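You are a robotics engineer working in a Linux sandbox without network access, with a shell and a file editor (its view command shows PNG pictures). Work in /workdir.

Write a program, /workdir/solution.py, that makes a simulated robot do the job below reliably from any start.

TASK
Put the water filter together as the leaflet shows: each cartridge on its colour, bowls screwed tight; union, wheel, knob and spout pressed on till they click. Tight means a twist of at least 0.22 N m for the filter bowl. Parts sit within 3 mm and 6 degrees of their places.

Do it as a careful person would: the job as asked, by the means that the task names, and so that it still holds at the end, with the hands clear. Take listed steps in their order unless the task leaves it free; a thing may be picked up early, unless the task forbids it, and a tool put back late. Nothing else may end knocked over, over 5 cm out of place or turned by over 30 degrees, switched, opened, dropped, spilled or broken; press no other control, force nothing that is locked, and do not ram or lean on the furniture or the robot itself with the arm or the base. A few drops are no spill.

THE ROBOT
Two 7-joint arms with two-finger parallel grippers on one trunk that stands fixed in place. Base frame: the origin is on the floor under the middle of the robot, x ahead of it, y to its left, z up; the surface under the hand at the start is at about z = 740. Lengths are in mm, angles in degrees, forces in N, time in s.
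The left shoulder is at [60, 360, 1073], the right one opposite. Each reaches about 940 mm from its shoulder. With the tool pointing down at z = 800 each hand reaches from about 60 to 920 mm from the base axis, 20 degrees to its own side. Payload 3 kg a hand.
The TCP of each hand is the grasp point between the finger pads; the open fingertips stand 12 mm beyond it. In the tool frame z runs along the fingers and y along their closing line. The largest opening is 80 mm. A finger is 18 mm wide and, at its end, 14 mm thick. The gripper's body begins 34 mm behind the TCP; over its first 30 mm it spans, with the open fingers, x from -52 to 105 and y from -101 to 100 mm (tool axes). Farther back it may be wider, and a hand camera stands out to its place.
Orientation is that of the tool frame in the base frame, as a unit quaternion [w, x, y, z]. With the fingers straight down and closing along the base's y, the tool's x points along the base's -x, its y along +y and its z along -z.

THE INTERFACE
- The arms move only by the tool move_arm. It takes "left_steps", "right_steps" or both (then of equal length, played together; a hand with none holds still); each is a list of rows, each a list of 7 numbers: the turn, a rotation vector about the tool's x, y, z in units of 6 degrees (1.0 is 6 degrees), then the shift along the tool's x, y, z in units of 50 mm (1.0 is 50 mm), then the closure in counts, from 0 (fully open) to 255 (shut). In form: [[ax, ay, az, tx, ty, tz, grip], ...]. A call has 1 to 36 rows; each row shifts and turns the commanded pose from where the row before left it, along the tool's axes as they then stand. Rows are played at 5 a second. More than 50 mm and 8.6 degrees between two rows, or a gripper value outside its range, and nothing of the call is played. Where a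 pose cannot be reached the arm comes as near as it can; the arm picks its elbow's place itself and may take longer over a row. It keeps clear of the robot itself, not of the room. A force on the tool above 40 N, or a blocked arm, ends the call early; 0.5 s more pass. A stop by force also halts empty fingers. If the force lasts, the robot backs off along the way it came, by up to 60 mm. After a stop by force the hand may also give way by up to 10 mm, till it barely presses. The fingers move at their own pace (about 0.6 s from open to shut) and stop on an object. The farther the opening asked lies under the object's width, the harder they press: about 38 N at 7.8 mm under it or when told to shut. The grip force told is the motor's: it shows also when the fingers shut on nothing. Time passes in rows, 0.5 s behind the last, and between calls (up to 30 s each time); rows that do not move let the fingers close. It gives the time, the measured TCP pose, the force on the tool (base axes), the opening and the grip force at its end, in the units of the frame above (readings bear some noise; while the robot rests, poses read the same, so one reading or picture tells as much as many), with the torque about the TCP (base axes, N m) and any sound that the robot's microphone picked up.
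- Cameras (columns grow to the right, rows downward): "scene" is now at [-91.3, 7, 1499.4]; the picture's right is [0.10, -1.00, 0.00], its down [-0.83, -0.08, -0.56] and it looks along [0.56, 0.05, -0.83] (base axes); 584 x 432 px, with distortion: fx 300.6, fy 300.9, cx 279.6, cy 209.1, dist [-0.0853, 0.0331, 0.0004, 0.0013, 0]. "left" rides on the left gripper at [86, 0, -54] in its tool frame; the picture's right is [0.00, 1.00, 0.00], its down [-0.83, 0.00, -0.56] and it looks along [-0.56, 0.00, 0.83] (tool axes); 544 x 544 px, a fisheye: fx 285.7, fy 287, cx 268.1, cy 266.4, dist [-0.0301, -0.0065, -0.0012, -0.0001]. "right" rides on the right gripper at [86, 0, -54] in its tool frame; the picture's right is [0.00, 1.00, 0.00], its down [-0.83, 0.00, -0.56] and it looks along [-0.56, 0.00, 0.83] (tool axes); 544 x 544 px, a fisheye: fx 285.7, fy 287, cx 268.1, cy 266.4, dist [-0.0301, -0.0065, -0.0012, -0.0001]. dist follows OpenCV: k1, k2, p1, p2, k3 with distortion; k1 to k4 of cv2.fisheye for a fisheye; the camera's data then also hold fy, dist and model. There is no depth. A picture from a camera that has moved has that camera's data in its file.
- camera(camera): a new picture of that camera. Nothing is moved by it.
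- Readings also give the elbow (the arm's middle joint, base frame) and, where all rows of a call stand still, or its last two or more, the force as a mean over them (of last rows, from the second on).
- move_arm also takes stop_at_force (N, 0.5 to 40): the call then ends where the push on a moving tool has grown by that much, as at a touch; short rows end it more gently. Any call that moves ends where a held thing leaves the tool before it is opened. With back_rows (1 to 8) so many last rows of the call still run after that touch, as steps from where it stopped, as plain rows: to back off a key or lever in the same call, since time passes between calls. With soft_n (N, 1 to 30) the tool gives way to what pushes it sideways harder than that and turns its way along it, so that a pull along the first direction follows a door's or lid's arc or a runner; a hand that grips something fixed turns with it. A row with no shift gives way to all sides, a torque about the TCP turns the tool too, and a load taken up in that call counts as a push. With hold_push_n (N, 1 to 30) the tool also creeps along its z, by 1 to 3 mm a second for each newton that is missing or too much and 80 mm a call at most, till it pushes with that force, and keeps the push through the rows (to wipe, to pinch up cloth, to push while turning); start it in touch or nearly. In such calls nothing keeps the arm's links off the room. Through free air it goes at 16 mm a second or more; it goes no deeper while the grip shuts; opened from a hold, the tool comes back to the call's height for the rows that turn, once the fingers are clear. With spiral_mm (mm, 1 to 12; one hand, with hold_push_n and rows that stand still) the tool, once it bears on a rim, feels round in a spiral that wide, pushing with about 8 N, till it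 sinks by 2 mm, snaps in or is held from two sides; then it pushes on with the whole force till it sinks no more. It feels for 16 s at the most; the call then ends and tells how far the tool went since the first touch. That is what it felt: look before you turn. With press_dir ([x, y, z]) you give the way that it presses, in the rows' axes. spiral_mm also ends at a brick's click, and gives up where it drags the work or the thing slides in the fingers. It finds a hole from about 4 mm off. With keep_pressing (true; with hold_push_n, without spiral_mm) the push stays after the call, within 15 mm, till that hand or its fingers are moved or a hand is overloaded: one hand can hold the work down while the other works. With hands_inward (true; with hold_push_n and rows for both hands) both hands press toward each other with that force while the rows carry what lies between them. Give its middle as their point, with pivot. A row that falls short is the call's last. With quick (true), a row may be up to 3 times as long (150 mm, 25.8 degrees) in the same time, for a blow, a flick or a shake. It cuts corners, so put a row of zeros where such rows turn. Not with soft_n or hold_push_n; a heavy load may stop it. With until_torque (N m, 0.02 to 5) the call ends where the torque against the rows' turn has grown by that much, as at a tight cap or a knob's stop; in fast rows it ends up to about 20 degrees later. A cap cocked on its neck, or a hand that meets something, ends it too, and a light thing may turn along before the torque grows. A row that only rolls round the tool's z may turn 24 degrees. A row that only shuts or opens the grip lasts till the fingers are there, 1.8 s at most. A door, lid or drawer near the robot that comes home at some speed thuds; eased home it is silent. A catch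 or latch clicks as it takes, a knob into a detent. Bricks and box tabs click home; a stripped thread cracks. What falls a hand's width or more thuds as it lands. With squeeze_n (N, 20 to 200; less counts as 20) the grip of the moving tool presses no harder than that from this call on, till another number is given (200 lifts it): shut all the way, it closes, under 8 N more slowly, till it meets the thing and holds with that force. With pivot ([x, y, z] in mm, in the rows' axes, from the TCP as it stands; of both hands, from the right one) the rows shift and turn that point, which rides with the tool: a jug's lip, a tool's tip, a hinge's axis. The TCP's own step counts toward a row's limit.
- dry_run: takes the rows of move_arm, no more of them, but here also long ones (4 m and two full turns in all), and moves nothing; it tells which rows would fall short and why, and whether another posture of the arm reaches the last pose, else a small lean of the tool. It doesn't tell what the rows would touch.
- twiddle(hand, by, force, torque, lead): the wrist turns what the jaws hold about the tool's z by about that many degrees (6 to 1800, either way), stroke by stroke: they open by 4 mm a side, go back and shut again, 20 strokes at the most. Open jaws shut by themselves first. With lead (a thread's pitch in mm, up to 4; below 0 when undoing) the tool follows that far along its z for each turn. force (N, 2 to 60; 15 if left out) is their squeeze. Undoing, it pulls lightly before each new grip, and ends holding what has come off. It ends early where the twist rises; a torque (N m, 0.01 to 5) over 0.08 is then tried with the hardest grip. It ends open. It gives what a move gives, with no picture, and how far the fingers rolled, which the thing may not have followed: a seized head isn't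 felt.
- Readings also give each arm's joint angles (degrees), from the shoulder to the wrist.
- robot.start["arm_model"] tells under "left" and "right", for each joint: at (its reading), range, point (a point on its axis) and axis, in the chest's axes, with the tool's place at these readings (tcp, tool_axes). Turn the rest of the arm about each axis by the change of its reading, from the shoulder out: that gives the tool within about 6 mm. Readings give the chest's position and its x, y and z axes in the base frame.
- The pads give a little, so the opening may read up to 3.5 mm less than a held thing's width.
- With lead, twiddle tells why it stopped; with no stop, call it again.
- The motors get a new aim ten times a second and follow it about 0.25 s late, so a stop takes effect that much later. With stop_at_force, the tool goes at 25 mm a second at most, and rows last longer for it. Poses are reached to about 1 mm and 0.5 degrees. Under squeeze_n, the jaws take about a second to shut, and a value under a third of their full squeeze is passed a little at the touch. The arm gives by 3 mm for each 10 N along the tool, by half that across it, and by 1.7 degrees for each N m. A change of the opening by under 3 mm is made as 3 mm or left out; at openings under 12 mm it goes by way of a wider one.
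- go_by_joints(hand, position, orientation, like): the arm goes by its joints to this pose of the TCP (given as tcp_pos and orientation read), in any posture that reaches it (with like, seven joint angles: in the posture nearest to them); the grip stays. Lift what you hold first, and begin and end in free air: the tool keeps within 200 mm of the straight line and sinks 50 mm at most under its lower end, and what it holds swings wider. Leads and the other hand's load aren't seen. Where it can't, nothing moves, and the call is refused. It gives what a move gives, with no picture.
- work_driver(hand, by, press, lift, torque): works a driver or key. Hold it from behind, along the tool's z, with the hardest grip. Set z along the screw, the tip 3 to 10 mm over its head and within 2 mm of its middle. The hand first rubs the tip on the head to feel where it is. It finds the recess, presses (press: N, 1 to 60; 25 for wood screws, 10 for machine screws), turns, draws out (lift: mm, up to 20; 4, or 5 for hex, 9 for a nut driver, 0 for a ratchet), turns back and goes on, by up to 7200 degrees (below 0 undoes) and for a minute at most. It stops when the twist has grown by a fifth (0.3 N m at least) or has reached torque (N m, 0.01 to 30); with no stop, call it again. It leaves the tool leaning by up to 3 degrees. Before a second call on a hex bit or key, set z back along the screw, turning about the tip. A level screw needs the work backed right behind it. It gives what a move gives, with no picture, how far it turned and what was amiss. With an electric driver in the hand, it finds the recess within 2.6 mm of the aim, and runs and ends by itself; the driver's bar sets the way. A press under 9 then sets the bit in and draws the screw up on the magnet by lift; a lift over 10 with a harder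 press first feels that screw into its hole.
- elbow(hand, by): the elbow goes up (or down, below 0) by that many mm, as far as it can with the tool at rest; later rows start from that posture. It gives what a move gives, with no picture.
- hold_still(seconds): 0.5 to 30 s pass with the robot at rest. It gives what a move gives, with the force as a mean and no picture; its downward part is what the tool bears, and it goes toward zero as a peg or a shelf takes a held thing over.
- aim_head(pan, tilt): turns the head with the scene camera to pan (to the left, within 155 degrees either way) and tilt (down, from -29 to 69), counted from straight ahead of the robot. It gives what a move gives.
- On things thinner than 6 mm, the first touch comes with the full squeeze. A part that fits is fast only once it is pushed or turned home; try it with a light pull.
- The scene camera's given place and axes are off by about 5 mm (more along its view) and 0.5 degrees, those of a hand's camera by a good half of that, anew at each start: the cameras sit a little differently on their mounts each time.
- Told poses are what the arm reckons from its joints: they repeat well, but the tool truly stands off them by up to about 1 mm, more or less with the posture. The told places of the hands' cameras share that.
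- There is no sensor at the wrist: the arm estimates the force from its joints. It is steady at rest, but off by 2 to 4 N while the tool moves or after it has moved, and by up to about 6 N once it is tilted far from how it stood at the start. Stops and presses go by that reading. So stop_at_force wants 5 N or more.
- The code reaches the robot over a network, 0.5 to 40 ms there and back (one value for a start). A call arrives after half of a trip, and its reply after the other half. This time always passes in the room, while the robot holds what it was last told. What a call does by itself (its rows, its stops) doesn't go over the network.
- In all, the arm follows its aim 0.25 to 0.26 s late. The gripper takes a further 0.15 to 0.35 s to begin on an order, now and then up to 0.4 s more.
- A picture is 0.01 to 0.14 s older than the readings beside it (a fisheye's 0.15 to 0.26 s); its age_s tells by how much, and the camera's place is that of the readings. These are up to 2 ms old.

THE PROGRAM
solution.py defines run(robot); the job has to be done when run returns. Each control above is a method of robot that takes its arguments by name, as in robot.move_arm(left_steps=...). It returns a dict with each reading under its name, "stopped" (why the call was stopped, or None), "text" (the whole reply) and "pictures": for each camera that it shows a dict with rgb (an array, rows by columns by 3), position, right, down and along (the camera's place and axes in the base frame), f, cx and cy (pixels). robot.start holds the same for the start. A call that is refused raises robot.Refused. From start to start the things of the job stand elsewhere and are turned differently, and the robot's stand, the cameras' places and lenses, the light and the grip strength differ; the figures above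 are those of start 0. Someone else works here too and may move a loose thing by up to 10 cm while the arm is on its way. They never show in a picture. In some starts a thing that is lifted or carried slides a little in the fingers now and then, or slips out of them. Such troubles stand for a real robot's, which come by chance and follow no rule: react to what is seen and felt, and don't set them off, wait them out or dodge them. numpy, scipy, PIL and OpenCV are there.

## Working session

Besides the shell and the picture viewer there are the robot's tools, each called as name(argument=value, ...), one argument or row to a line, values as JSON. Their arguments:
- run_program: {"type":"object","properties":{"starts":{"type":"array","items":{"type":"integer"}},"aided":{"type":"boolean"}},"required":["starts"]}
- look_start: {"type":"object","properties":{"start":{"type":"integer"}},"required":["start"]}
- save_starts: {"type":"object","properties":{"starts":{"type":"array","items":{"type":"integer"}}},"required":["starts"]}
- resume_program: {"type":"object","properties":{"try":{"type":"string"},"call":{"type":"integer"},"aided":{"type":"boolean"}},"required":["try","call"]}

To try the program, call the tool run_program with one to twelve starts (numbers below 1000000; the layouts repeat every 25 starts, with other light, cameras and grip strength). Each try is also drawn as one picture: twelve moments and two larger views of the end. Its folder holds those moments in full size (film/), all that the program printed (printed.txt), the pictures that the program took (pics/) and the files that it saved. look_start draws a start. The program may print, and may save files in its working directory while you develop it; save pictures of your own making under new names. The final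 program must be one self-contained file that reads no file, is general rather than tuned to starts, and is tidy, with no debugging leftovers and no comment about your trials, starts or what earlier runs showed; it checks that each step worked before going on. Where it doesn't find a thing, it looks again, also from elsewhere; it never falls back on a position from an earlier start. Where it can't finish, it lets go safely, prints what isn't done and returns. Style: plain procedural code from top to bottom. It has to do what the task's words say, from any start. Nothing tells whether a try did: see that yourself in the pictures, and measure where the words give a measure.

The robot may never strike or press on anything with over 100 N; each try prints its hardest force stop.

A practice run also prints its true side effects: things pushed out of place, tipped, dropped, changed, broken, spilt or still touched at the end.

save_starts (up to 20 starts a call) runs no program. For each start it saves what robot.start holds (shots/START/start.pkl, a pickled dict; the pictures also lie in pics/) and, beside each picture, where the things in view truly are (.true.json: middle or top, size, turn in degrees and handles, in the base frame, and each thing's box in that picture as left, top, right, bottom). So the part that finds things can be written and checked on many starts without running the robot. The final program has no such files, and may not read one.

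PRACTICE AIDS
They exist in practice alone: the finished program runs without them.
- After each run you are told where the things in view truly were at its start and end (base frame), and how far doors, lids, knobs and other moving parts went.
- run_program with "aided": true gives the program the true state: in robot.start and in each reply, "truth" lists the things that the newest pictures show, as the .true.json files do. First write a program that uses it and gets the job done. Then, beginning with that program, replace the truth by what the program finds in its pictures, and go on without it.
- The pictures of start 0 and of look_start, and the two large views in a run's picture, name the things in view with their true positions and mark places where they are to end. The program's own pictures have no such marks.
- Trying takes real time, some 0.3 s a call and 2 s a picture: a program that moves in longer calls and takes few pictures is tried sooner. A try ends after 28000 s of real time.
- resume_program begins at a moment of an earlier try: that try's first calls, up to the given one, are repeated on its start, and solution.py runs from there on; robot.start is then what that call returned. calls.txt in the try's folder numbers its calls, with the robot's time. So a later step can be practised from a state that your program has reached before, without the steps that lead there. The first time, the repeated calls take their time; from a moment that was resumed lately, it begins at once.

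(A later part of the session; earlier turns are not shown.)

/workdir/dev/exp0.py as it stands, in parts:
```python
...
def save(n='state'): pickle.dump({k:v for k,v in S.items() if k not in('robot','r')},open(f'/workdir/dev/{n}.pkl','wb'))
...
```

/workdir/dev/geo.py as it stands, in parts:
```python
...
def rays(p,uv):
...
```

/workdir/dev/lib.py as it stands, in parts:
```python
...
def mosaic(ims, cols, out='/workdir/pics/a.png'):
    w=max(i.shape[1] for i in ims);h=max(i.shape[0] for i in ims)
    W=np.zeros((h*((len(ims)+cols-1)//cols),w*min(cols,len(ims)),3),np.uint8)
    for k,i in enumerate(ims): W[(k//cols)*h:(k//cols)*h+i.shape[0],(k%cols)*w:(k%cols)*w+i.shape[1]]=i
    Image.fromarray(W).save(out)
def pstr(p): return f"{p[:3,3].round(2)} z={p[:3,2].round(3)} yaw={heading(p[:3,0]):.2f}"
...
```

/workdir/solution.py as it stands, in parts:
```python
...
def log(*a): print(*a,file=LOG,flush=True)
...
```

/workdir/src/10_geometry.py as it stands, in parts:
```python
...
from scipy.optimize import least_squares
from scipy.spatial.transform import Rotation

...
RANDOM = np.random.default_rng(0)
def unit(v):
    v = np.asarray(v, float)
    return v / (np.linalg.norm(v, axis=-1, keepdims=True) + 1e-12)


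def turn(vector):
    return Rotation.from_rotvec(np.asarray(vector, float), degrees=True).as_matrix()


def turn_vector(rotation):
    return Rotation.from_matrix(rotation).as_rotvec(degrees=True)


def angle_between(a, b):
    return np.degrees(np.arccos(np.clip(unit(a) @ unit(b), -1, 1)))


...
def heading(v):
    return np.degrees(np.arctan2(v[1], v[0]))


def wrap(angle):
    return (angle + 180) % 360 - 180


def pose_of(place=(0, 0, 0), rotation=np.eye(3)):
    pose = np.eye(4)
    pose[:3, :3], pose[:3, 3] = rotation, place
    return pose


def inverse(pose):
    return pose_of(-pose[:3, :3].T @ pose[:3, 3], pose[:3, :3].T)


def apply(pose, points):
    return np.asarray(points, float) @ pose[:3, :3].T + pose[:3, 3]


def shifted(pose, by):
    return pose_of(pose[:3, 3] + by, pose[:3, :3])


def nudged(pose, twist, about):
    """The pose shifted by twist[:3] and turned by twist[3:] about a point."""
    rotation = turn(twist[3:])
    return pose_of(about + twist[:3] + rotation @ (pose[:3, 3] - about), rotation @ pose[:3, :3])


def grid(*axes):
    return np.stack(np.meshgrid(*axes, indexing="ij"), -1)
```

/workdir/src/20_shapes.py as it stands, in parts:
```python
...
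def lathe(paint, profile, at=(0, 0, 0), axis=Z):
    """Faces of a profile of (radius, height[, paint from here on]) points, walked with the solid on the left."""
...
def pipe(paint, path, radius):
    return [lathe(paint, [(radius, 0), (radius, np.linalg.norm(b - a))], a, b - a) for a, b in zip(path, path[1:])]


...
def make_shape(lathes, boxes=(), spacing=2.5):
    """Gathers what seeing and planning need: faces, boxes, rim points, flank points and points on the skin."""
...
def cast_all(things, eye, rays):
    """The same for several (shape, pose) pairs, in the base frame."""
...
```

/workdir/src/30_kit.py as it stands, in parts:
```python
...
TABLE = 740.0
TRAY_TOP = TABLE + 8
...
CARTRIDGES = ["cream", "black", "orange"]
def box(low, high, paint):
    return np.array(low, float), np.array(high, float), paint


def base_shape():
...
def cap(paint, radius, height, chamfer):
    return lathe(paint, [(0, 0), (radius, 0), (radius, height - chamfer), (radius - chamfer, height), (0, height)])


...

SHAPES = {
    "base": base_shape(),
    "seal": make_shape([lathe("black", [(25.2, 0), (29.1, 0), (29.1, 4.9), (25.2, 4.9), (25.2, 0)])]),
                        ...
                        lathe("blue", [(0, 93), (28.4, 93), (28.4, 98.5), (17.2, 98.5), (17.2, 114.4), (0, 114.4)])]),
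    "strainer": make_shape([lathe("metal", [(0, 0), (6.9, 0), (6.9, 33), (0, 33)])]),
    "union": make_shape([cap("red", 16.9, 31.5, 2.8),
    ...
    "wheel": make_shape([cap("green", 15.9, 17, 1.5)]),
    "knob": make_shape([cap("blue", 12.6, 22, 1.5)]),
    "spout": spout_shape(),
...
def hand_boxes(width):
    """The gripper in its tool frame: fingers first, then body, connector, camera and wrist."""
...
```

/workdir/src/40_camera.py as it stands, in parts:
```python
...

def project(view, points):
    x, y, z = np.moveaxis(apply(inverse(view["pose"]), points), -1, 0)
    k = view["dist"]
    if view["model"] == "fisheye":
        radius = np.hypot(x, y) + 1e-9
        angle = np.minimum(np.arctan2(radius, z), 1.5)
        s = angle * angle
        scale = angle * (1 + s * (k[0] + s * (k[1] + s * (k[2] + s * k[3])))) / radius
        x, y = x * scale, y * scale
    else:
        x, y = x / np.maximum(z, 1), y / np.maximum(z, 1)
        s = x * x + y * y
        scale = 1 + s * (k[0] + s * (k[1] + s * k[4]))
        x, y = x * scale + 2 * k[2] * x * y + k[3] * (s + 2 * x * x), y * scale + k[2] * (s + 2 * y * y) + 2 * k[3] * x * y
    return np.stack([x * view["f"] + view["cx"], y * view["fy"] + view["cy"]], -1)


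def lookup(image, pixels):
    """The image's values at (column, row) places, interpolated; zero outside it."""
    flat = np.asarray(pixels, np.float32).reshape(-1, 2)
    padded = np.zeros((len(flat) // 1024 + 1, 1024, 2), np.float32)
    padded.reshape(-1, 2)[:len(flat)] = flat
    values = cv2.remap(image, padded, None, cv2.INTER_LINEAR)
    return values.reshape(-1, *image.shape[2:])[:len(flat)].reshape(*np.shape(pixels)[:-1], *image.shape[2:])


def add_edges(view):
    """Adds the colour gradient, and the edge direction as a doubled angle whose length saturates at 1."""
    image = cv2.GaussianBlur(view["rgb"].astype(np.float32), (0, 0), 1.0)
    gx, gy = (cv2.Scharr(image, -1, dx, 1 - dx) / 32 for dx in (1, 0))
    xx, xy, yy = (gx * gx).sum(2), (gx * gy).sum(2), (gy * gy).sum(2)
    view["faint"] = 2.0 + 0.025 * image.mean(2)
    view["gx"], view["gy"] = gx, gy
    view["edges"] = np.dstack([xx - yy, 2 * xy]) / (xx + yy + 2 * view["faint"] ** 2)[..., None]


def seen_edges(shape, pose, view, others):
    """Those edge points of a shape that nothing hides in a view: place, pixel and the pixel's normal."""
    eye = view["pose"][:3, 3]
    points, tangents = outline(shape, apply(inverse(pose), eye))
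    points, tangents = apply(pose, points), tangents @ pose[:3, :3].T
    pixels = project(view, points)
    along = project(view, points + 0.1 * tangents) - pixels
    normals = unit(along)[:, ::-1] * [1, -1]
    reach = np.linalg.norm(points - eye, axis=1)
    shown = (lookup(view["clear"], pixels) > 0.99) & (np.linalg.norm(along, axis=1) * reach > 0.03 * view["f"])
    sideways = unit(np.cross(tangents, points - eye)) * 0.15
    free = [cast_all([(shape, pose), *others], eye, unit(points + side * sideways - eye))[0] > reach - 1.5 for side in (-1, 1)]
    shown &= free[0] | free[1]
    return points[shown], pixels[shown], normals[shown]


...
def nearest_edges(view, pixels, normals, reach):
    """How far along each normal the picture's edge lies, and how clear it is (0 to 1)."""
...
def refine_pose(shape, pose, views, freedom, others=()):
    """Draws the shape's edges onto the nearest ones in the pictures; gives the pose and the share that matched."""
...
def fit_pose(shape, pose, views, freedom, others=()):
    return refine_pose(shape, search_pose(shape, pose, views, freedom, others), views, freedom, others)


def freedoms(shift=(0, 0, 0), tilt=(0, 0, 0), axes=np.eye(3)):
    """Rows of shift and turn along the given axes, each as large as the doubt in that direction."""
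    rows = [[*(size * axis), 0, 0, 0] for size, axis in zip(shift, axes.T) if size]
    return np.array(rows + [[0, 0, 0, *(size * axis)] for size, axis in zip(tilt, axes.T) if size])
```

```bash
cd /workdir
cat > dev/data.py <<'EOF'
from lib import *
import os
def hand_thing(T,w=80): return ({'faces':np.zeros((0,11)),'boxes':hand_boxes(w)[:7],'middle':np.zeros(3),'radius':1e4},T)
def load_run(d):
    D=pickle.load(open(d+'/data.pkl','rb')); fs=[f for f in sorted(glob.glob(d+'/pics/*.png')) if '/000_' not in f]
    V=[]
    for f,m in zip(fs,D['views']):
        pic=dict(m['pic']); pic['rgb']=np.array(Image.open(f).convert('RGB'))
        v=make_view(pic,m['tool'],80); v['name']=f.split('/')[-1]; v['tag']=m['tag']; v['hand']=m['hand']; V.append(v)
    return V,D['start']
EOF
python - <<'EOF'
s=open('/workdir/src/40_camera.py').read()
a=s.index('def project'); b=s.index('def lookup')
s=s[:a]+'''def lens_radius(view, angle):
    k, s = view["dist"], angle * angle
    return angle * (1 + s * (k[0] + s * (k[1] + s * (k[2] + s * k[3]))))


def project(view, points):
    x, y, z = np.moveaxis(apply(inverse(view["pose"]), points), -1, 0)
    radius = np.hypot(x, y) + 1e-9
    scale = lens_radius(view, np.minimum(np.arctan2(radius, z), 1.5)) / radius
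    return np.stack([x * scale * view["f"] + view["cx"], y * scale * view["fy"] + view["cy"]], -1)


def rays_through(view, pixels):
    flat = (pixels - [view["cx"], view["cy"]]) / [view["f"], view["fy"]]
    angles = np.linspace(0, 1.5, 200)
    angle = np.interp(np.linalg.norm(flat, axis=1), lens_radius(view, angles), angles)
    return np.column_stack([unit(flat) * np.sin(angle)[:, None], np.cos(angle)]) @ view["pose"][:3, :3].T


'''+s[b:]
a=s.index('def add_edges'); b=s.index('def seen_edges')
s=s[:a]+'''def make_view(picture, tool, width):
    """A hand camera's picture with its pose, the part that shows the room, and its edges.

    The edges are directions as doubled angles, with a length that saturates at 1."""
    axes = Rotation.from_matrix(np.column_stack([picture["right"], picture["down"], picture["along"]])).as_matrix()
    view = {**picture, "told": pose_of(picture["position"], axes)}
    view["pose"] = view["told"]
    view["gripper"] = ({"faces": np.zeros((0, 11)), "boxes": hand_boxes(width)[:7], "middle": np.zeros(3), "radius": 1e4}, tool)
    height, breadth = picture["rgb"].shape[:2]
    pixels = grid(np.arange(1.5, height, 4), np.arange(1.5, breadth, 4))[..., ::-1]
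    hidden = np.isfinite(cast_all([view["gripper"]], view["told"][:3, 3], rays_through(view, pixels.reshape(-1, 2)))[0])
    within = np.linalg.norm(pixels - [view["cx"], view["cy"]], axis=2) < view["f"]
    within[[0, -1]] = within[:, [0, -1]] = False
    for name, mask in (("within", within), ("clear", within & ~ndimage.binary_dilation(hidden.reshape(within.shape), iterations=3))):
        view[name] = cv2.resize(mask.astype(np.float32), (breadth, height), interpolation=cv2.INTER_NEAREST)
    image = cv2.GaussianBlur(picture["rgb"].astype(np.float32), (0, 0), 1.0)
    gx, gy = (cv2.Scharr(image, -1, dx, 1 - dx) / 32 for dx in (1, 0))
    xx, xy, yy = (gx * gx).sum(2), (gx * gy).sum(2), (gy * gy).sum(2)
    view["gx"], view["gy"], view["faint"] = gx, gy, 2.0 + 0.025 * image.mean(2)
    view["edges"] = np.dstack([xx - yy, 2 * xy]) / (xx + yy + 2 * view["faint"] ** 2)[..., None]
    return view


'''+s[b:]
s=s.replace('shown = (lookup(view["clear"], pixels) > 0.99)','shown = (lookup(view["within"], pixels) > 0.99)')
s=s.replace('cast_all([(shape, pose), *others], eye','cast_all([(shape, pose), view["gripper"], *others], eye')
s=s.rstrip('\n')+'''


def calibrate(views, base):
    """How a camera truly sits on its hand, and where the base stands, from several views of the base."""
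    shape, doubt = SHAPES["base"], np.array([2, 2, 2.5, 0.3, 0.3, 0.3, 20, 20, 0.7, 0.1, 0.1, 3])
    alone = [fit_pose(shape, base, [view], freedoms((3, 3, 3), (0.5, 0.5, 1)))[0] for view in views]

    def placed(x):
        mount = pose_of(x[:3], turn(x[3:6]))
        return mount, nudged(base, x[6:], base[:3, 3]), [{**view, "pose": view["told"] @ mount} for view in views]

    def misfit(x, sightings):
        _, pose, moved = placed(x)
        gaps = [((project(view, apply(pose, points)) - pixels) * normals).sum(1)
                for view, (points, pixels, normals) in zip(moved, sightings)]
        return np.concatenate([np.arcsinh(3 * np.concatenate(gaps)) / 3, x / doubt])

    x = np.zeros(12)
    for reach in (0, 2.5, 1.5, 1.5):
        _, pose, moved = placed(x)
        sightings = []
        for view, own in zip(moved if reach else views, [pose] * len(views) if reach else alone):
            points, pixels, normals = seen_edges(shape, own, view, ())
            gap, clearness = nearest_edges(view, pixels, normals, max(reach, 1.5))
            sightings.append((apply(inverse(own), points), pixels + gap[:, None] * normals, normals * clearness[:, None]))
        x = least_squares(misfit, x, args=(sightings,)).x
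    return placed(x)[:2]


'''
open('/workdir/src/40_camera.py','w').write(s)
EOF
cat > dev/t_cal.py <<'EOF'
from data import *
import time
for d in sorted(glob.glob('../runs/026*')):
    t=time.time(); V,st=load_run(d); print(d,time.time()-t)
    b=[t for t in st['truth'] if t['name']=='filter base'][0]; B=pose_of([*b['centre'][:2],740],turn(Z*b['yaw'])); out={}
    for h in SIDE:
        t=time.time(); C=[v for v in V if v['hand']==h and v['tag']=='calib']
        F,P=calibrate(C,shifted(B,[2,-2,0])); out[h]=(F,P)
        for v in V:
            if v['hand']==h: v['pose']=v['told']@F
        Q,m=refine_pose(SHAPES['base'],P,C,freedoms((1,1,1),(.2,.2,.5)))
        Q2,m2=fit_pose(SHAPES['base'],P,[v for v in V if v['hand']==h and v['tag']=='survey'],freedoms((2,2,2),(0,0,.5)))
        print(h,F[:3,3].round(2),turn_vector(F[:3,:3]).round(2),pstr(P),round(m,2),'survey',(Q2-P)[:3,3].round(2),round(m2,2),round(time.time()-t,1),b['centre'],b['yaw'])
    pickle.dump(out,open(d+'/cal.pkl','wb'))
EOF
cd dev; python t_cal.py
```

```text
../runs/026_start100 1.4798245429992676
left [ 0.2  -3.97 -0.51] [-0.26 -0.07  0.32] [435.5   46.18 740.77] z=[-0.001  0.002  1.   ] yaw=12.54 0.7 survey [-0.3  -0.32 -1.11] 0.57 1.2 [435.0, 46.0, 770.0] 13.0
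right [0.1  1.18 0.96] [-0.03  0.34  0.05] [434.83  46.29 740.61] z=[-0.002 -0.002  1.   ] yaw=12.74 0.67 survey [-0.18 -0.46 -0.49] 0.65 1.2 [435.0, 46.0, 770.0] 13.0
../runs/026_start101 1.502507209777832
left [ 0.41 -0.46  1.09] [-0.13  0.18  0.03] [469.43  67.59 740.8 ] z=[-0.002  0.001  1.   ] yaw=8.46 0.73 survey [-0.34 -0.4  -0.8 ] 0.65 1.2 [470.0, 67.0, 770.0] 9.0
right [-0.65 -1.35 -3.08] [-0.25 -0.02  0.11] [470.43  67.78 740.19] z=[-0.001 -0.     1.   ] yaw=8.35 0.71 survey [ 0.98 -0.13 -0.38] 0.65 1.2 [470.0, 67.0, 770.0] 9.0
../runs/026_start102 1.2133793830871582
left [-4.48 -0.42  7.68] [-0.16  0.42  0.11] [436.15 141.7  740.63] z=[0.002 0.001 1.   ] yaw=171.56 0.71 survey [-0.2   0.01 -0.13] 0.59 1.1 [436.0, 142.0, 770.0] 171.0
right [-2.19 -0.89 -2.28] [ 0.    0.06 -0.07] [435.82 141.41 740.01] z=[0.001 0.002 1.   ] yaw=171.21 0.7 survey [ 0.09 -0.27 -0.17] 0.65 1.1 [436.0, 142.0, 770.0] 171.0
../runs/026_start103 1.1753084659576416
left [-0.58 -1.21 -7.71] [ 0.04  0.12 -0.06] [529.87  80.8  740.46] z=[-0. -0.  1.] yaw=160.25 0.72 survey [-0.05  0.1  -0.76] 0.63 1.1 [530.0, 81.0, 770.0] 160.0
right [-1.97  0.03 -3.4 ] [ 0.17 -0.3  -0.12] [530.19  83.03 740.97] z=[-0.002 -0.001  1.   ] yaw=160.30 0.7 survey [ 0.2  -0.09 -0.1 ] 0.56 1.1 [530.0, 81.0, 770.0] 160.0
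```

```bash
cd /workdir; sed -i 's/np.array(\[2, 2, 2.5, 0.3, 0.3, 0.3, 20/np.array([2.5, 2.5, 4, 0.3, 0.3, 0.3, 20/' src/40_camera.py; cat >> dev/data.py <<'EOF'
def load_cal(d):
    V,st=load_run(d); C=pickle.load(open(d+'/cal.pkl','rb'))
    for v in V: v['pose']=v['told']@C[v['hand']][0]
    return V,st,C['left'][1]
KIND={'bowl seal':'seal','sediment cartridge':'cream','carbon cartridge':'black','mineral cartridge':'orange','centring disc':'disc','filter bowl':'bowl','inlet strainer':'strainer','hose union':'union','month wheel':'wheel','flow knob':'knob','filter base':'base'}
EOF
cat > dev/t_col.py <<'EOF'
from data import *
import collections
out=collections.defaultdict(list); ims=[]
for d in sorted(glob.glob('../runs/026*')):
    V,st,B=load_cal(d); S=[v for v in V if v['tag']=='survey']; T=[(SHAPES['base'],B)]; names=['base']
    for t in st['truth']:
        k=KIND[t['name']]; sh=SHAPES[k]
        if k=='base': continue
        if t['tilt']<5: c=[pose_of(np.array(t['centre'])-turn(Z*t['yaw'])@sh['middle'],turn(Z*t['yaw']))]
        elif t['tilt']>85: c=[pose_of(np.array(t['centre'])-R@sh['middle'],R) for R in [turn(Z*a)@turn(Y*90) for a in range(0,360,8)]]
        else: continue
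        near=sorted(S,key=lambda v:np.linalg.norm(v['pose'][:3,3]-t['centre'])+1e3*(lookup(v['clear'],project(v,[t['centre']]))[0]<1))[:3]
        if len(c)>1: c=[max(c,key=lambda p:refine_pose(sh,p,near[:1],freedoms((1,1,0),(0,0,3)))[1])]
        p,m=fit_pose(sh,c[0],near,freedoms((1,1,.5),(0,0,3))); T.append((sh,p)); names.append(k)
    for v in S:
        im=np.log(cv2.GaussianBlur(v['rgb'].astype(np.float32),(0,0),.8)+4); f=np.dstack([im[...,0]-im[...,1],im[...,2]-im[...,1],im.mean(2)])
        px=grid(np.arange(0,544,1.),np.arange(0,544,1.))[...,::-1].reshape(-1,2); eye=v['pose'][:3,3]; rays=rays_through(v,px)
        dist,paint=cast_all(T,eye,rays); paint=paint.reshape(544,544); ok=v['clear']>0
        hit=(eye+rays*((740-eye[2])/rays[:,2])[:,None]).reshape(544,544,3)
        tab=ok&(paint<0)&(np.abs(hit[...,0]-B[0,3])<130)&(np.abs(hit[...,1]-B[1,3])<520)&(rays[:,2].reshape(544,544)<0)
        if tab.sum()<3000: continue
        r=f[tab]; thr=(np.percentile(r[:,0],90)+np.percentile(r[:,0],10))/2; wood=tab&(f[...,0]>0.08); mat=tab&(f[...,0]<-0.05)
        ref=np.median(f[wood],0); out['ref'].append(np.r_[int(d[-3:]),v['hand']=='left',ref])
        for n,mask in [('wood',wood),('mat',mat)]+[(PAINTS[k],ok&(paint==k)) for k in range(9)]:
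            mask=ndimage.binary_erosion(mask,iterations=1); x=f[mask]-ref
            if len(x): out[n].append(x[RANDOM.permutation(len(x))[:600]])
print(np.round(out.pop('ref'),2)[::3])
img=np.full((700,900,3),255,np.uint8); cols=dict(wood=(200,150,80),mat=(130,200,150),white=(200,200,200),red=(255,0,0),green=(0,150,0),blue=(0,0,255),orange=(255,120,0),cream=(220,220,0),black=(0,0,0),grey=(120,120,160),metal=(255,0,255))
for n,x in out.items():
    x=np.vstack(x); print(n,len(x),np.percentile(x,[10,50,90],0).T.round(2).tolist())
    for p in x[RANDOM.permutation(len(x))[:2500]]: cv2.circle(img,(int(480+p[0]*280),int(480-p[1]*350)),1,cols[n],-1)
Image.fromarray(img).save('../pics/a.png')
EOF
cd dev; time python t_col.py
```

```text
[[100.     1.     0.19  -0.27   4.83]
 [100.     1.     0.17  -0.23   4.99]
 [100.     0.     0.18  -0.23   4.83]
 [100.     0.     0.17  -0.22   5.  ]
 [101.     1.     0.2   -0.31   4.96]
 [101.     1.     0.16  -0.26   5.  ]
 [101.     0.     0.17  -0.29   5.  ]
 [101.     0.     0.13  -0.26   5.15]
 [102.     1.     0.21  -0.39   4.6 ]
 [102.     1.     0.19  -0.34   4.77]
 [102.     0.     0.18  -0.34   4.86]
 [102.     0.     0.18  -0.34   4.76]
 [103.     1.     0.21  -0.34   4.67]
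 [103.     1.     0.19  -0.3    4.81]
 [103.     0.     0.15  -0.29   4.94]
 [103.     0.     0.15  -0.27   5.09]]
wood 28800 [[-0.03, 0.0, 0.03], [-0.05, -0.0, 0.04], [-0.24, 0.0, 0.15]]
mat 28800 [[-0.33, -0.29, -0.25], [0.04, 0.1, 0.15], [-0.56, -0.12, 0.06]]
white 26465 [[-0.15, -0.12, -0.01], [0.03, 0.2, 0.25], [-0.38, 0.27, 0.47]]
red 8855 [[0.39, 0.61, 0.85], [-0.01, 0.11, 0.18], [-1.09, -0.49, -0.09]]
green 8660 [[-0.85, -0.67, -0.47], [-0.37, -0.23, -0.06], [-1.13, -0.44, -0.16]]
blue 20527 [[-0.77, -0.54, -0.27], [0.44, 0.7, 0.84], [-1.13, -0.73, -0.33]]
orange 12418 [[0.22, 0.34, 0.46], [-0.69, -0.51, -0.12], [-1.15, -0.58, -0.1]]
cream 14224 [[-0.1, -0.06, -0.0], [-0.19, -0.04, 0.03], [-0.64, -0.17, 0.32]]
black 17232 [[-0.28, -0.12, -0.05], [0.02, 0.17, 0.26], [-1.71, -1.14, -0.77]]
grey 15707 [[-0.2, -0.16, -0.11], [0.17, 0.26, 0.3], [-0.63, -0.2, 0.03]]
metal 9454 [[-0.19, -0.1, -0.02], [0.05, 0.18, 0.25], [-0.78, -0.13, 0.27]]
real	0m28.051s
user	0m32.655s
sys	0m1.108s
```

View /workdir/pics/a.png

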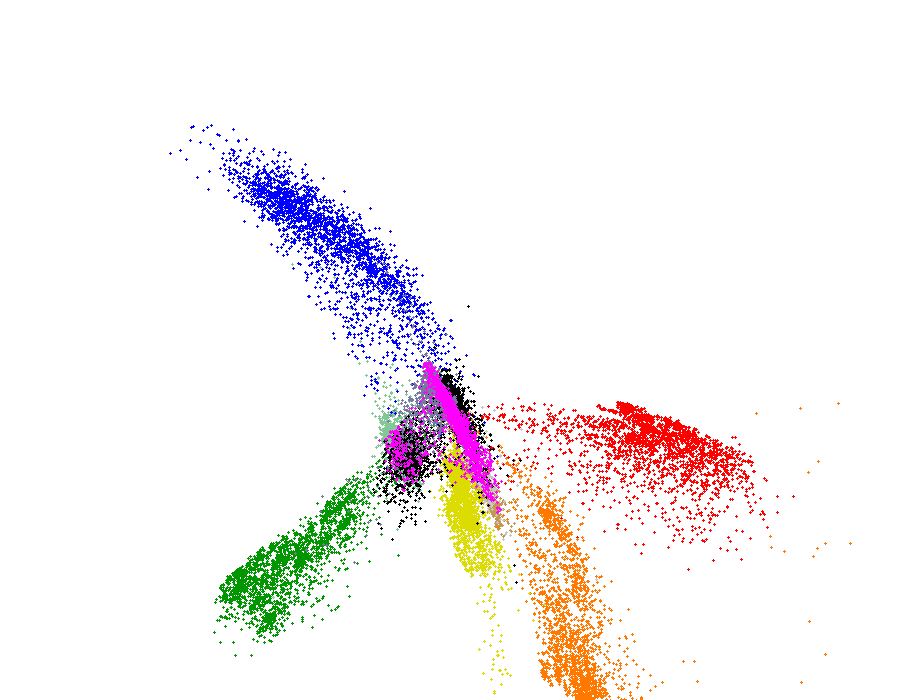

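```bash
cd /workdir; python - <<'EOF'
s=open('src/30_kit.py').read()
s=s.replace('''SHAPES = {
    "base": base_shape(),''','''def leaflet_shape():
    corners = np.array([(0, -190, 0), (300, -190, 0), (300, 190, 0), (0, 190, 0), (0, -190, 0)], float)
    return make_shape(pipe("white", corners, 0.2), [box((0, -190, -1), (300, 190, 0), "white")], spacing=6)


SHAPES = {
    "base": base_shape(),
    "leaflet": leaflet_shape(),
    "holder": make_shape([lathe("mat", [(11, 0), (11, 10), (7, 10, "black"), (7, 0), (0, 0)])]),
    "pedestal": make_shape([lathe("mat", [(28, 0), (28, 8), (22.6, 8), (22.6, 10.7), (0, 10.7)])]),''')
s=s.replace('''make_shape([lathe("metal", [(0, 0), (6.9, 0), (6.9, 33), (0, 33)])])''','''make_shape([lathe("metal", [(0, 0), (6.6, 0), (6.6, 31.8), (7.1, 31.8), (7.1, 33), (0, 33)])])''')
s=s.replace('cap("blue", 12.6, 22, 1.5)','cap("blue", 12.6, 23.5, 1.5)')
open('src/30_kit.py','w').write(s)
EOF
cat > src/45_find.py <<'EOF'
# ---------------------------------------------------------------------------
# Finding things: by their paint first, then by their edges.
# ---------------------------------------------------------------------------

# Log red/green, log blue/green and log brightness, counted from the table's wood; then their spreads.
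TINTS = {
    "white": (-0.12, 0.20, 0.25, 0.05, 0.07, 0.35),
    "red": (0.62, 0.10, -0.5, 0.22, 0.13, 0.7),
    "green": (-0.68, -0.22, -0.5, 0.18, 0.13, 0.7),
    "blue": (-0.55, 0.70, -0.7, 0.24, 0.18, 0.7),
    "orange": (0.35, -0.50, -0.55, 0.13, 0.20, 0.7),
    "cream": (-0.07, -0.06, -0.1, 0.03, 0.09, 0.45),
    "black": (-0.15, 0.17, -1.4, 0.13, 0.12, 0.3),
    "grey": (-0.16, 0.26, -0.3, 0.04, 0.05, 0.3),
    "metal": (-0.12, 0.16, -0.3, 0.08, 0.08, 0.55),
    "mat": (-0.29, 0.10, -0.2, 0.05, 0.05, 0.4),
    "wood": (0.0, 0.0, -0.05, 0.03, 0.06, 0.4),
}
TURNED = {"base": 3, "leaflet": 2, "union": 8, "spout": 4}
REST_TILTS = {"leaflet": (-62,), "disc": (0, 37, 180), "bowl": (90, 0), "strainer": (0, 90), "union": (0, 20, 45, 90),
              "wheel": (0, 20, 90), "knob": (0, 20, 90), **{paint: (0, 90) for paint in CARTRIDGES}}
REST_HEIGHTS = {"base": (TABLE,), "leaflet": (TABLE,), "holder": (TRAY_TOP,), "spout": (TRAY_TOP + 1,),
                "seal": (TRAY_TOP + 8, TRAY_TOP, TABLE)}


def add_paints(view):
    """Adds, for each paint, how sure each pixel is to be of it and not of the table or a tray."""
    logs = np.log(cv2.GaussianBlur(view["rgb"].astype(np.float32), (0, 0), 0.8) + 4)
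    tint = np.dstack([logs[..., 0] - logs[..., 1], logs[..., 2] - logs[..., 1], logs.mean(2)])
    table = project(view, grid(np.arange(250, 950, 6), np.arange(-700, 750, 6), [TABLE]).reshape(-1, 3))
    sample = lookup(tint, table[lookup(view["clear"], table) > 0.99])
    sample = sample[sample[:, 2] > np.percentile(sample[:, 2], 90) - 1]
    wood = np.array([0.18, -0.3])
    for spread in (0.07, 0.05, 0.035, 0.03):
        weight = np.exp(-0.5 * (((sample[:, :2] - wood) / [spread, 1.6 * spread]) ** 2).sum(1)) + 1e-12
        wood = weight @ sample[:, :2] / weight.sum()
    tint -= np.float32([*wood, weight @ sample[:, 2] / weight.sum()])
    tint[..., 2] = np.maximum(tint[..., 2], -1.4)
    like = {name: np.exp(-0.5 * (((tint - np.float32(t[:3])) / np.float32(t[3:])) ** 2).sum(2)) for name, t in TINTS.items()}
    ground = {"wood": 2 * like["wood"], "mat": 2 * like["mat"]}
    view["paints"] = {PAINT[name]: value / (value + sum(v for key, v in ground.items() if key != name) + 0.05)
                      for name, value in like.items()}


def bodies(things):
    return [(SHAPES[thing["kind"]], thing["pose"]) for thing in things]


def middle_of(thing):
    return apply(thing["pose"], SHAPES[thing["kind"]]["middle"])


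def uncovered(view, things):
    """The part of a picture that shows neither the gripper nor one of these things."""
    mask = view["clear"].copy()
    for shape, pose in bodies(things):
        hull = cv2.convexHull(project(view, apply(pose, shape["skin"][::2, :3])).round().astype(np.int32))
        cv2.fillConvexPoly(mask, hull, 0)
        cv2.polylines(mask, [hull], True, 0, 3)
    return mask


def paint_volume(views, masks, paints, points):
    """For each paint, how much of it the pictures show in line with each point."""
    totals, weights = {paint: 0 for paint in paints}, 0.3 / 400 ** 2
    for view, mask in zip(views, masks):
        pixels = project(view, points)
        weight = lookup(mask, pixels) / ((points - view["pose"][:3, 3]) ** 2).sum(-1).astype(np.float32)
        weights = weights + weight
        for paint in paints:
            totals[paint] = totals[paint] + weight * lookup(view["paints"][paint], pixels)
    return {paint: (total / weights) ** 2 for paint, total in totals.items()}


def rest_poses(kind, step):
    """The ways in which a thing may rest, each with its middle over the origin."""
    shape, poses = SHAPES[kind], []
    for tilt in REST_TILTS.get(kind, (0,)):
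        level = tilt % 180 == 0
        count = 1 if level and kind not in TURNED else int(np.clip(3 * shape["radius"] / step, 12, 72))
        spins = range(0, 360, 45) if kind == "union" and not level else [0]
        for yaw, spin in itertools.product(np.arange(count) * 360 / count, spins):
            rotation = turn(Z * yaw) @ turn(Y * tilt) @ turn(Z * spin)
            lowest = (shape["skin"][:, :3] @ rotation[2]).min()
            poses += [pose_of([*-(rotation @ shape["middle"])[:2], height - lowest], rotation)
                      for height in REST_HEIGHTS.get(kind, (TABLE, TRAY_TOP))]
    return poses


def template(shape):
    """Points on a shape that should show their paint, and points just beside it that should not."""
    skin, rows = shape["skin"][shape["skin"][:, 6] != PAINT["glass"]], []
    tree = cKDTree(skin[:, :3])
    paints, counts = np.unique(skin[:, 6], return_counts=True)
    for paint, share in zip(paints, counts ** 0.5 / (counts ** 0.5).sum()):
        own = RANDOM.permutation(skin[skin[:, 6] == paint])
        rows += [[*(point[:3] - point[3:6]), *point[3:6], paint, share / len(own[:int(90 * share)])] for point in own[:int(90 * share)]]
    main = RANDOM.permutation(skin[skin[:, 6] == paints[counts.argmax()]])
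    beside = main[tree.query(main[:, :3] + 8 * main[:, 3:6])[0] > 7][:50]
    return np.array(rows + [[*(point[:3] + 8 * point[3:6]), *point[3:6], point[6], -0.7 / len(beside)] for point in beside])


def paint_scores(kind, views, masks, centre, reach, step):
    """Rest poses, a grid of places, and how well the paint agrees with each pose at each place."""
    shape, poses = SHAPES[kind], rest_poses(kind, step)
    marks = template(shape)
    cells = [np.round((apply(pose, marks[:, :3]) - [0, 0, TABLE]) / step).astype(int) for pose in poses]
    rim, top = np.abs(cells)[..., :2].max(), np.max(cells, (0, 1))[2]
    xs, ys = (middle + step * np.arange(-(half // step) - rim, half // step + rim + 1) for middle, half in zip(centre, reach))
    volume = paint_volume(views, masks, set(marks[:, 6]), np.moveaxis(grid(xs, ys, TABLE + step * np.arange(top + 1)), 2, 0))
    places = grid(xs[rim:-rim], ys[rim:-rim])
    scores = np.zeros((len(poses), *places.shape[:2]), np.float32)
    for score, pose, offsets in zip(scores, poses, cells + np.array([rim, rim, 0])):
        for (i, j, k), (paint, weight) in zip(offsets, marks[:, 6:]):
            score += np.float32(weight) * volume[paint][max(k, 0), i:i + score.shape[0], j:j + score.shape[1]]
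    return poses, places, scores


def best_views(views, thing, count):
    """The nearest views that show a thing well."""
    points = apply(thing["pose"], SHAPES[thing["kind"]]["skin"][::10, :3])
    worth = [lookup(view["clear"], project(view, points)).mean() ** 2 / np.linalg.norm(view["pose"][:3, 3] - middle_of(thing))
             for view in views]
    return [views[k] for k in np.argsort(worth)[::-1][:count] if worth[k] > 0]


def paint_match(shape, pose, views, others):
    """The share of a shape's visible skin that shows its paint."""
    skin = RANDOM.permutation(shape["skin"][shape["skin"][:, 6] != PAINT["glass"]])[:300]
    points, normals, found = apply(pose, skin[:, :3]), skin[:, 3:6] @ pose[:3, :3].T, []
    for view in views:
        eye = view["pose"][:3, 3]
        rays, pixels = unit(points - eye), project(view, points)
        shown = ((rays * normals).sum(1) < -0.35) & (lookup(view["within"], pixels) > 0.99)
        shown &= cast_all([(shape, pose), view["gripper"], *others], eye, rays)[0] > np.linalg.norm(points - eye, axis=1) - 2
        found += [lookup(view["paints"][paint], pixels[shown & (skin[:, 6] == paint)]) for paint in set(skin[shown, 6])]
    return np.concatenate(found).mean() if found else 0.0


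def doubts(kind, pose, scale=1.0):
    """The ways in which a resting thing may be off a guessed pose."""
    spin, tilt = TURNED.get(kind, 0), min(7, 150 / SHAPES[kind]["radius"])
    if abs(pose[2, 2]) > 0.99:
        tilt = 0 if kind in ("base", "holder") else tilt / 3
    return scale * np.vstack([freedoms((2, 2, 1)), freedoms(tilt=(tilt, tilt, spin), axes=pose[:3, :3]).reshape(-1, 6)])


def settle(thing, views, things, scale=1.0):
    """The thing drawn onto the edges in the pictures, with a rating from 0 to 1 of how well they show it."""
    kind, shape, views = thing["kind"], SHAPES[thing["kind"]], best_views(views, thing, 4)
    others = bodies(other for other in things if other is not thing)
    if not views:
        return {**thing, "rating": 0.0}
    pose, matched = fit_pose(shape, thing["pose"], views, doubts(kind, thing["pose"], scale), others)
    painted = paint_match(shape, pose, views, others)
    return {**thing, "pose": pose, "rating": matched * painted ** 0.5, "matched": matched, "painted": painted}


def search(kind, views, things, centre, reach, count=1):
    """The best rated things of a kind within reach (x, y) of a place, apart from the things known."""
    shape = SHAPES[kind]
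    masks, step = [uncovered(view, things) for view in views], max(5, shape["radius"] // 22)
    _, places, scores = paint_scores(kind, views, masks, centre, reach, step)
    best = scores.max(0)
    peaks = np.argwhere((best == ndimage.maximum_filter(best, 5)) & (best > 0.25 * best.max()) & (best > 0.01))
    found = []
    for peak in sorted(map(tuple, peaks), key=lambda cell: -best[cell])[:2 * count + 3]:
        poses, near, scores = paint_scores(kind, views, masks, places[peak], (2 * step, 2 * step), step / 2)
        guesses = []
        for k in np.argsort(-scores.max((1, 2))):
            pose = shifted(poses[k], [*near.reshape(-1, 2)[scores[k].argmax()], 0])
            ends = apply(pose, np.diag([shape["radius"] * (kind in TURNED), 0, shape["radius"]]))
            if len(guesses) < 4 and all(np.abs(ends - other).max() > 7 for _, other in guesses):
                guesses.append((pose, ends))
        found.append(max((settle({"kind": kind, "pose": pose, "score": best[peak]}, views, things) for pose, _ in guesses), key=lambda thing: thing["rating"]))
    found.sort(key=lambda thing: -thing["rating"])
    kept = []
    for thing in found:
        if all(np.linalg.norm(middle_of(thing) - middle_of(other)) > 0.7 * shape["radius"] for other in kept):
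            kept.append(thing)
    return kept


EOF
sed -i 's/^from scipy.spatial.transform/from scipy.spatial import cKDTree\nfrom scipy.spatial.transform/' src/10_geometry.py
cat > dev/t_paint.py <<'EOF'
from data import *
V,st,B=load_cal(sys.argv[1]); ims=[]
for k in (1,4,13,16):
    v=V[k]; add_paints(v); P=v['paints']
    cols=dict(wood=(200,150,80),mat=(130,200,150),red=(255,0,0),green=(0,150,0),blue=(0,0,255),orange=(255,120,0),cream=(255,255,0),black=(0,0,0),white=(255,255,255),grey=(120,120,160),metal=(255,0,255))
    st_=np.dstack([P[PAINT[n]]*(0.9 if n=='metal' else 1) for n in cols]); im=np.array(list(cols.values()),np.uint8)[st_.argmax(2)]; im[st_.max(2)<.3]=(0,200,255); im[v['clear']<1]//=3
    ims+=[v['rgb'][:400],im[:400]]
mosaic(ims[::2][:3]+ims[1::2][:3],3)
EOF
cd dev; python t_paint.py ../runs/026_start100
```

```text
(no output)
```

View /workdir/pics/a.png

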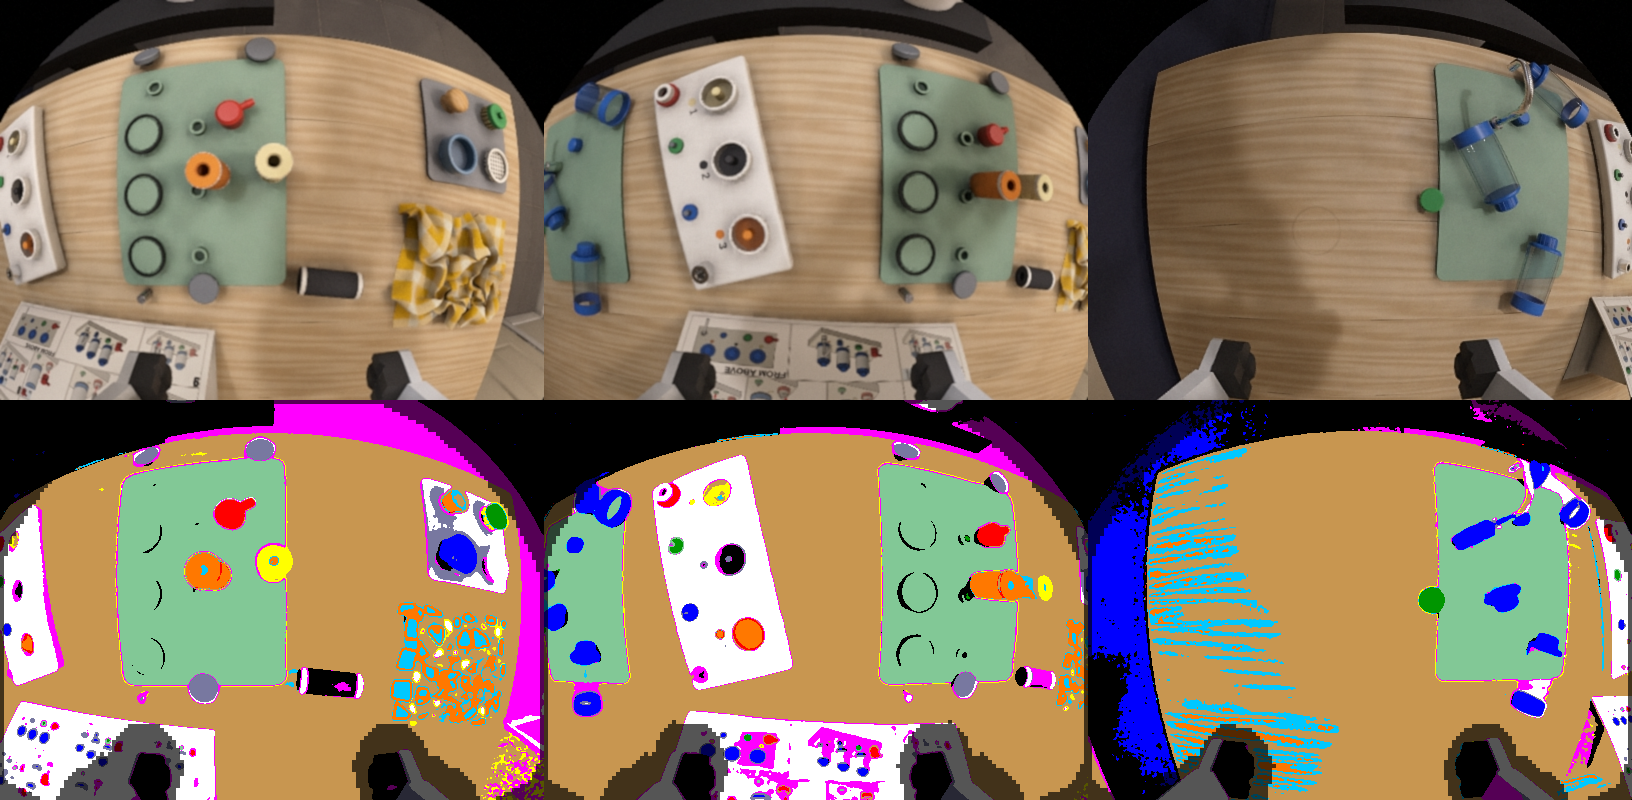

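```bash
cd /workdir; python - <<'EOF'
s=open('src/45_find.py').read()
s=s.replace('''    tint[..., 2] = np.maximum(tint[..., 2], -1.4)
''','''    thin_dark = cv2.morphologyEx(tint[..., 2], cv2.MORPH_BLACKHAT, np.ones((9, 9), np.uint8))
    tint[..., 2] = np.maximum(tint[..., 2] - np.maximum(thin_dark - 0.15, 0), -1.4)
''')
open('src/45_find.py','w').write(s)
EOF
cat > dev/t_find.py <<'EOF'
from data import *
import time
def check(t,st):
    c=[x for x in st['truth'] if KIND[x['name']]==t['kind']]
    if not c: return f"{middle_of(t).round()} tilt {angle_between(t['pose'][:3,2],Z):.0f} yaw {heading(t['pose'][:3,0]):.0f}"
    m=middle_of(t); x=min(c,key=lambda x:np.linalg.norm(m-x['centre'])); d=np.linalg.norm(m-x['centre']); tl=angle_between(t['pose'][:3,2],Z)
    return f"d={d:.1f} tilt {tl:.0f}/{x['tilt']}"+(f" yaw {wrap(heading(t['pose'][:3,0])-x['yaw']):.0f}" if t['kind'] in TURNED else '')
if __name__=='__main__':
  for d in sys.argv[1:]:
    V,st,B=load_cal(d); S=[v for v in V if v['tag']=='survey']
    for v in S: add_paints(v)
    things=[]; centre=np.array([550,0]); reach=(350,300); print(d)
    for kind,n in [('base',1),('leaflet',1),('bowl',3),('orange',1),('union',1),('cream',1),('black',1),('seal',3),('wheel',1),('knob',1),('disc',3),('spout',1),('strainer',1),('holder',4)]:
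        t0=time.time(); F=search(kind,S,things,centre,reach,n); things+=F[:n]
        print(f'{kind} {time.time()-t0:.0f}s',' | '.join(f"{t['score']:.2f} {t['matched']:.2f} {t['painted']:.2f} "+(check(t,st) if k<n else '') for k,t in enumerate(F[:n+1])))
        if kind=='base': centre=things[0]['pose'][:2,3]; reach=(450,200)
        if kind=='leaflet': reach=(330,620)
    pickle.dump(things,open(d+'/things.pkl','wb'))
EOF
cd dev; python t_find.py ../runs/026_start100 ../runs/026_start102
```

```text
../runs/026_start100
base 4s 0.12 0.10 0.25 d=335.0 tilt 0/0 yaw 142 | 0.12 0.09 0.17 
leaflet 4s 0.25 0.20 0.44 [617. 124. 872.] tilt 62 yaw 159 | 0.25 0.16 0.39 
bowl 7s 0.41 0.69 0.84 d=0.5 tilt 90/90 | 0.45 0.62 0.87 d=1.1 tilt 89/90 | 0.22 0.38 0.49 d=97.0 tilt 90/90 | 0.20 0.25 0.42 
orange 3s 0.21 0.66 0.71 d=1.2 tilt 1/0 | 0.18 0.20 0.33 
union 5s 0.52 0.87 0.86 d=1.5 tilt 5/0 yaw 0 | 0.15 0.39 0.32 
cream 3s 0.21 0.62 0.51 d=1.3 tilt 1/0 | 0.19 0.23 0.33 
black 3s 0.18 0.19 0.19 d=578.3 tilt 85/90 | 0.23 0.13 0.37 
seal 2s 0.26 0.66 0.71 d=0.7 tilt 1/0 | 0.29 0.61 0.58 d=0.5 tilt 1/0 | 0.22 0.15 0.86 d=687.0 tilt 1/0 | 0.22 0.15 0.75 
wheel 1s 0.33 0.51 0.90 d=1268.9 tilt 30/19 | 0.09 0.33 0.30 
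knob 2s 0.48 0.75 0.78 [ 348. -238.  760.] tilt 3 yaw -16 | 0.37 0.35 0.81 
disc 2s 0.50 0.60 0.75 d=2.0 tilt 24/0 | 0.38 0.41 0.81 d=266.4 tilt 38/0 | 0.38 0.40 0.64 d=283.1 tilt 37/0 | 0.30 0.35 0.84 
spout 3s 0.30 0.16 0.89 [195. 494. 814.] tilt 1 yaw -89 | 0.30 0.15 0.84 
strainer 2s 0.38 0.48 0.78 d=394.0 tilt 93/0 | 0.39 0.37 0.82 
holder 1s 0.28 0.20 0.27 [181.   3. 751.] tilt 0 yaw 0 | 0.29 0.20 0.27 [180. 399. 751.] tilt 0 yaw 0 | 0.28 0.20 0.25 [181. -30. 751.] tilt 0 yaw 0 | 0.28 0.18 0.26 [181. 433. 752.] tilt 0 yaw 0 | 0.28 0.17 0.27 
../runs/026_start102
base 4s 0.12 0.15 0.37 d=177.6 tilt 0/0 yaw -83 | 0.12 0.09 0.27 
leaflet 3s 0.26 0.20 0.81 [749. 105. 873.] tilt 62 yaw 11
bowl 6s 0.46 0.61 0.85 d=1.9 tilt 90/90 | 0.46 0.61 0.85 d=1.7 tilt 90/90 | 0.47 0.57 0.90 d=1.5 tilt 90/90 | 0.29 0.24 0.65 
orange 3s 0.25 0.62 0.67 d=1.8 tilt 0/0 | 0.18 0.27 0.21 
union 3s 0.33 0.44 0.70 d=9.2 tilt 89/18 yaw -9
cream 3s 0.19 0.62 0.64 d=1.3 tilt 0/0 | 0.18 0.24 0.28 
black 3s 0.28 0.65 0.84 d=2.1 tilt 0/0 | 0.19 0.16 0.31 
seal 2s 0.24 0.65 0.75 d=1.3 tilt 1/0 | 0.29 0.60 0.75 d=1.3 tilt 1/0 | 0.28 0.64 0.63 d=0.8 tilt 1/0 | 0.09 0.24 0.24 
wheel 1s 0.52 0.44 0.89 d=1.7 tilt 71/0 | 0.15 0.26 0.41 
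knob 1s 0.56 0.59 0.84 [ 504. -154.  756.] tilt 3 yaw 1 | 0.16 0.31 0.50 
disc 2s 0.41 0.56 0.83 d=1.9 tilt 21/0 | 0.51 0.53 0.80 d=2.0 tilt 22/0 | 0.39 0.50 0.79 d=2.3 tilt 18/0 | 0.15 0.46 0.46 
spout 4s 0.37 0.35 0.84 [670. -40. 814.] tilt 1 yaw 93 | 0.44 0.34 0.83 
strainer 2s 0.40 0.54 0.89 d=543.7 tilt 98/0 | 0.37 0.42 0.88 
holder 1s 0.13 0.20 0.60 [380. -98. 752.] tilt 0 yaw 0 | 0.15 0.18 0.51 [567. 298. 750.] tilt 0 yaw 0 | 0.13 0.15 0.51 [276. 363. 753.] tilt 0 yaw 0 | 0.13 0.14 0.52 [432. 310. 751.] tilt 0 yaw 0 | 0.14 0.14 0.46 
```

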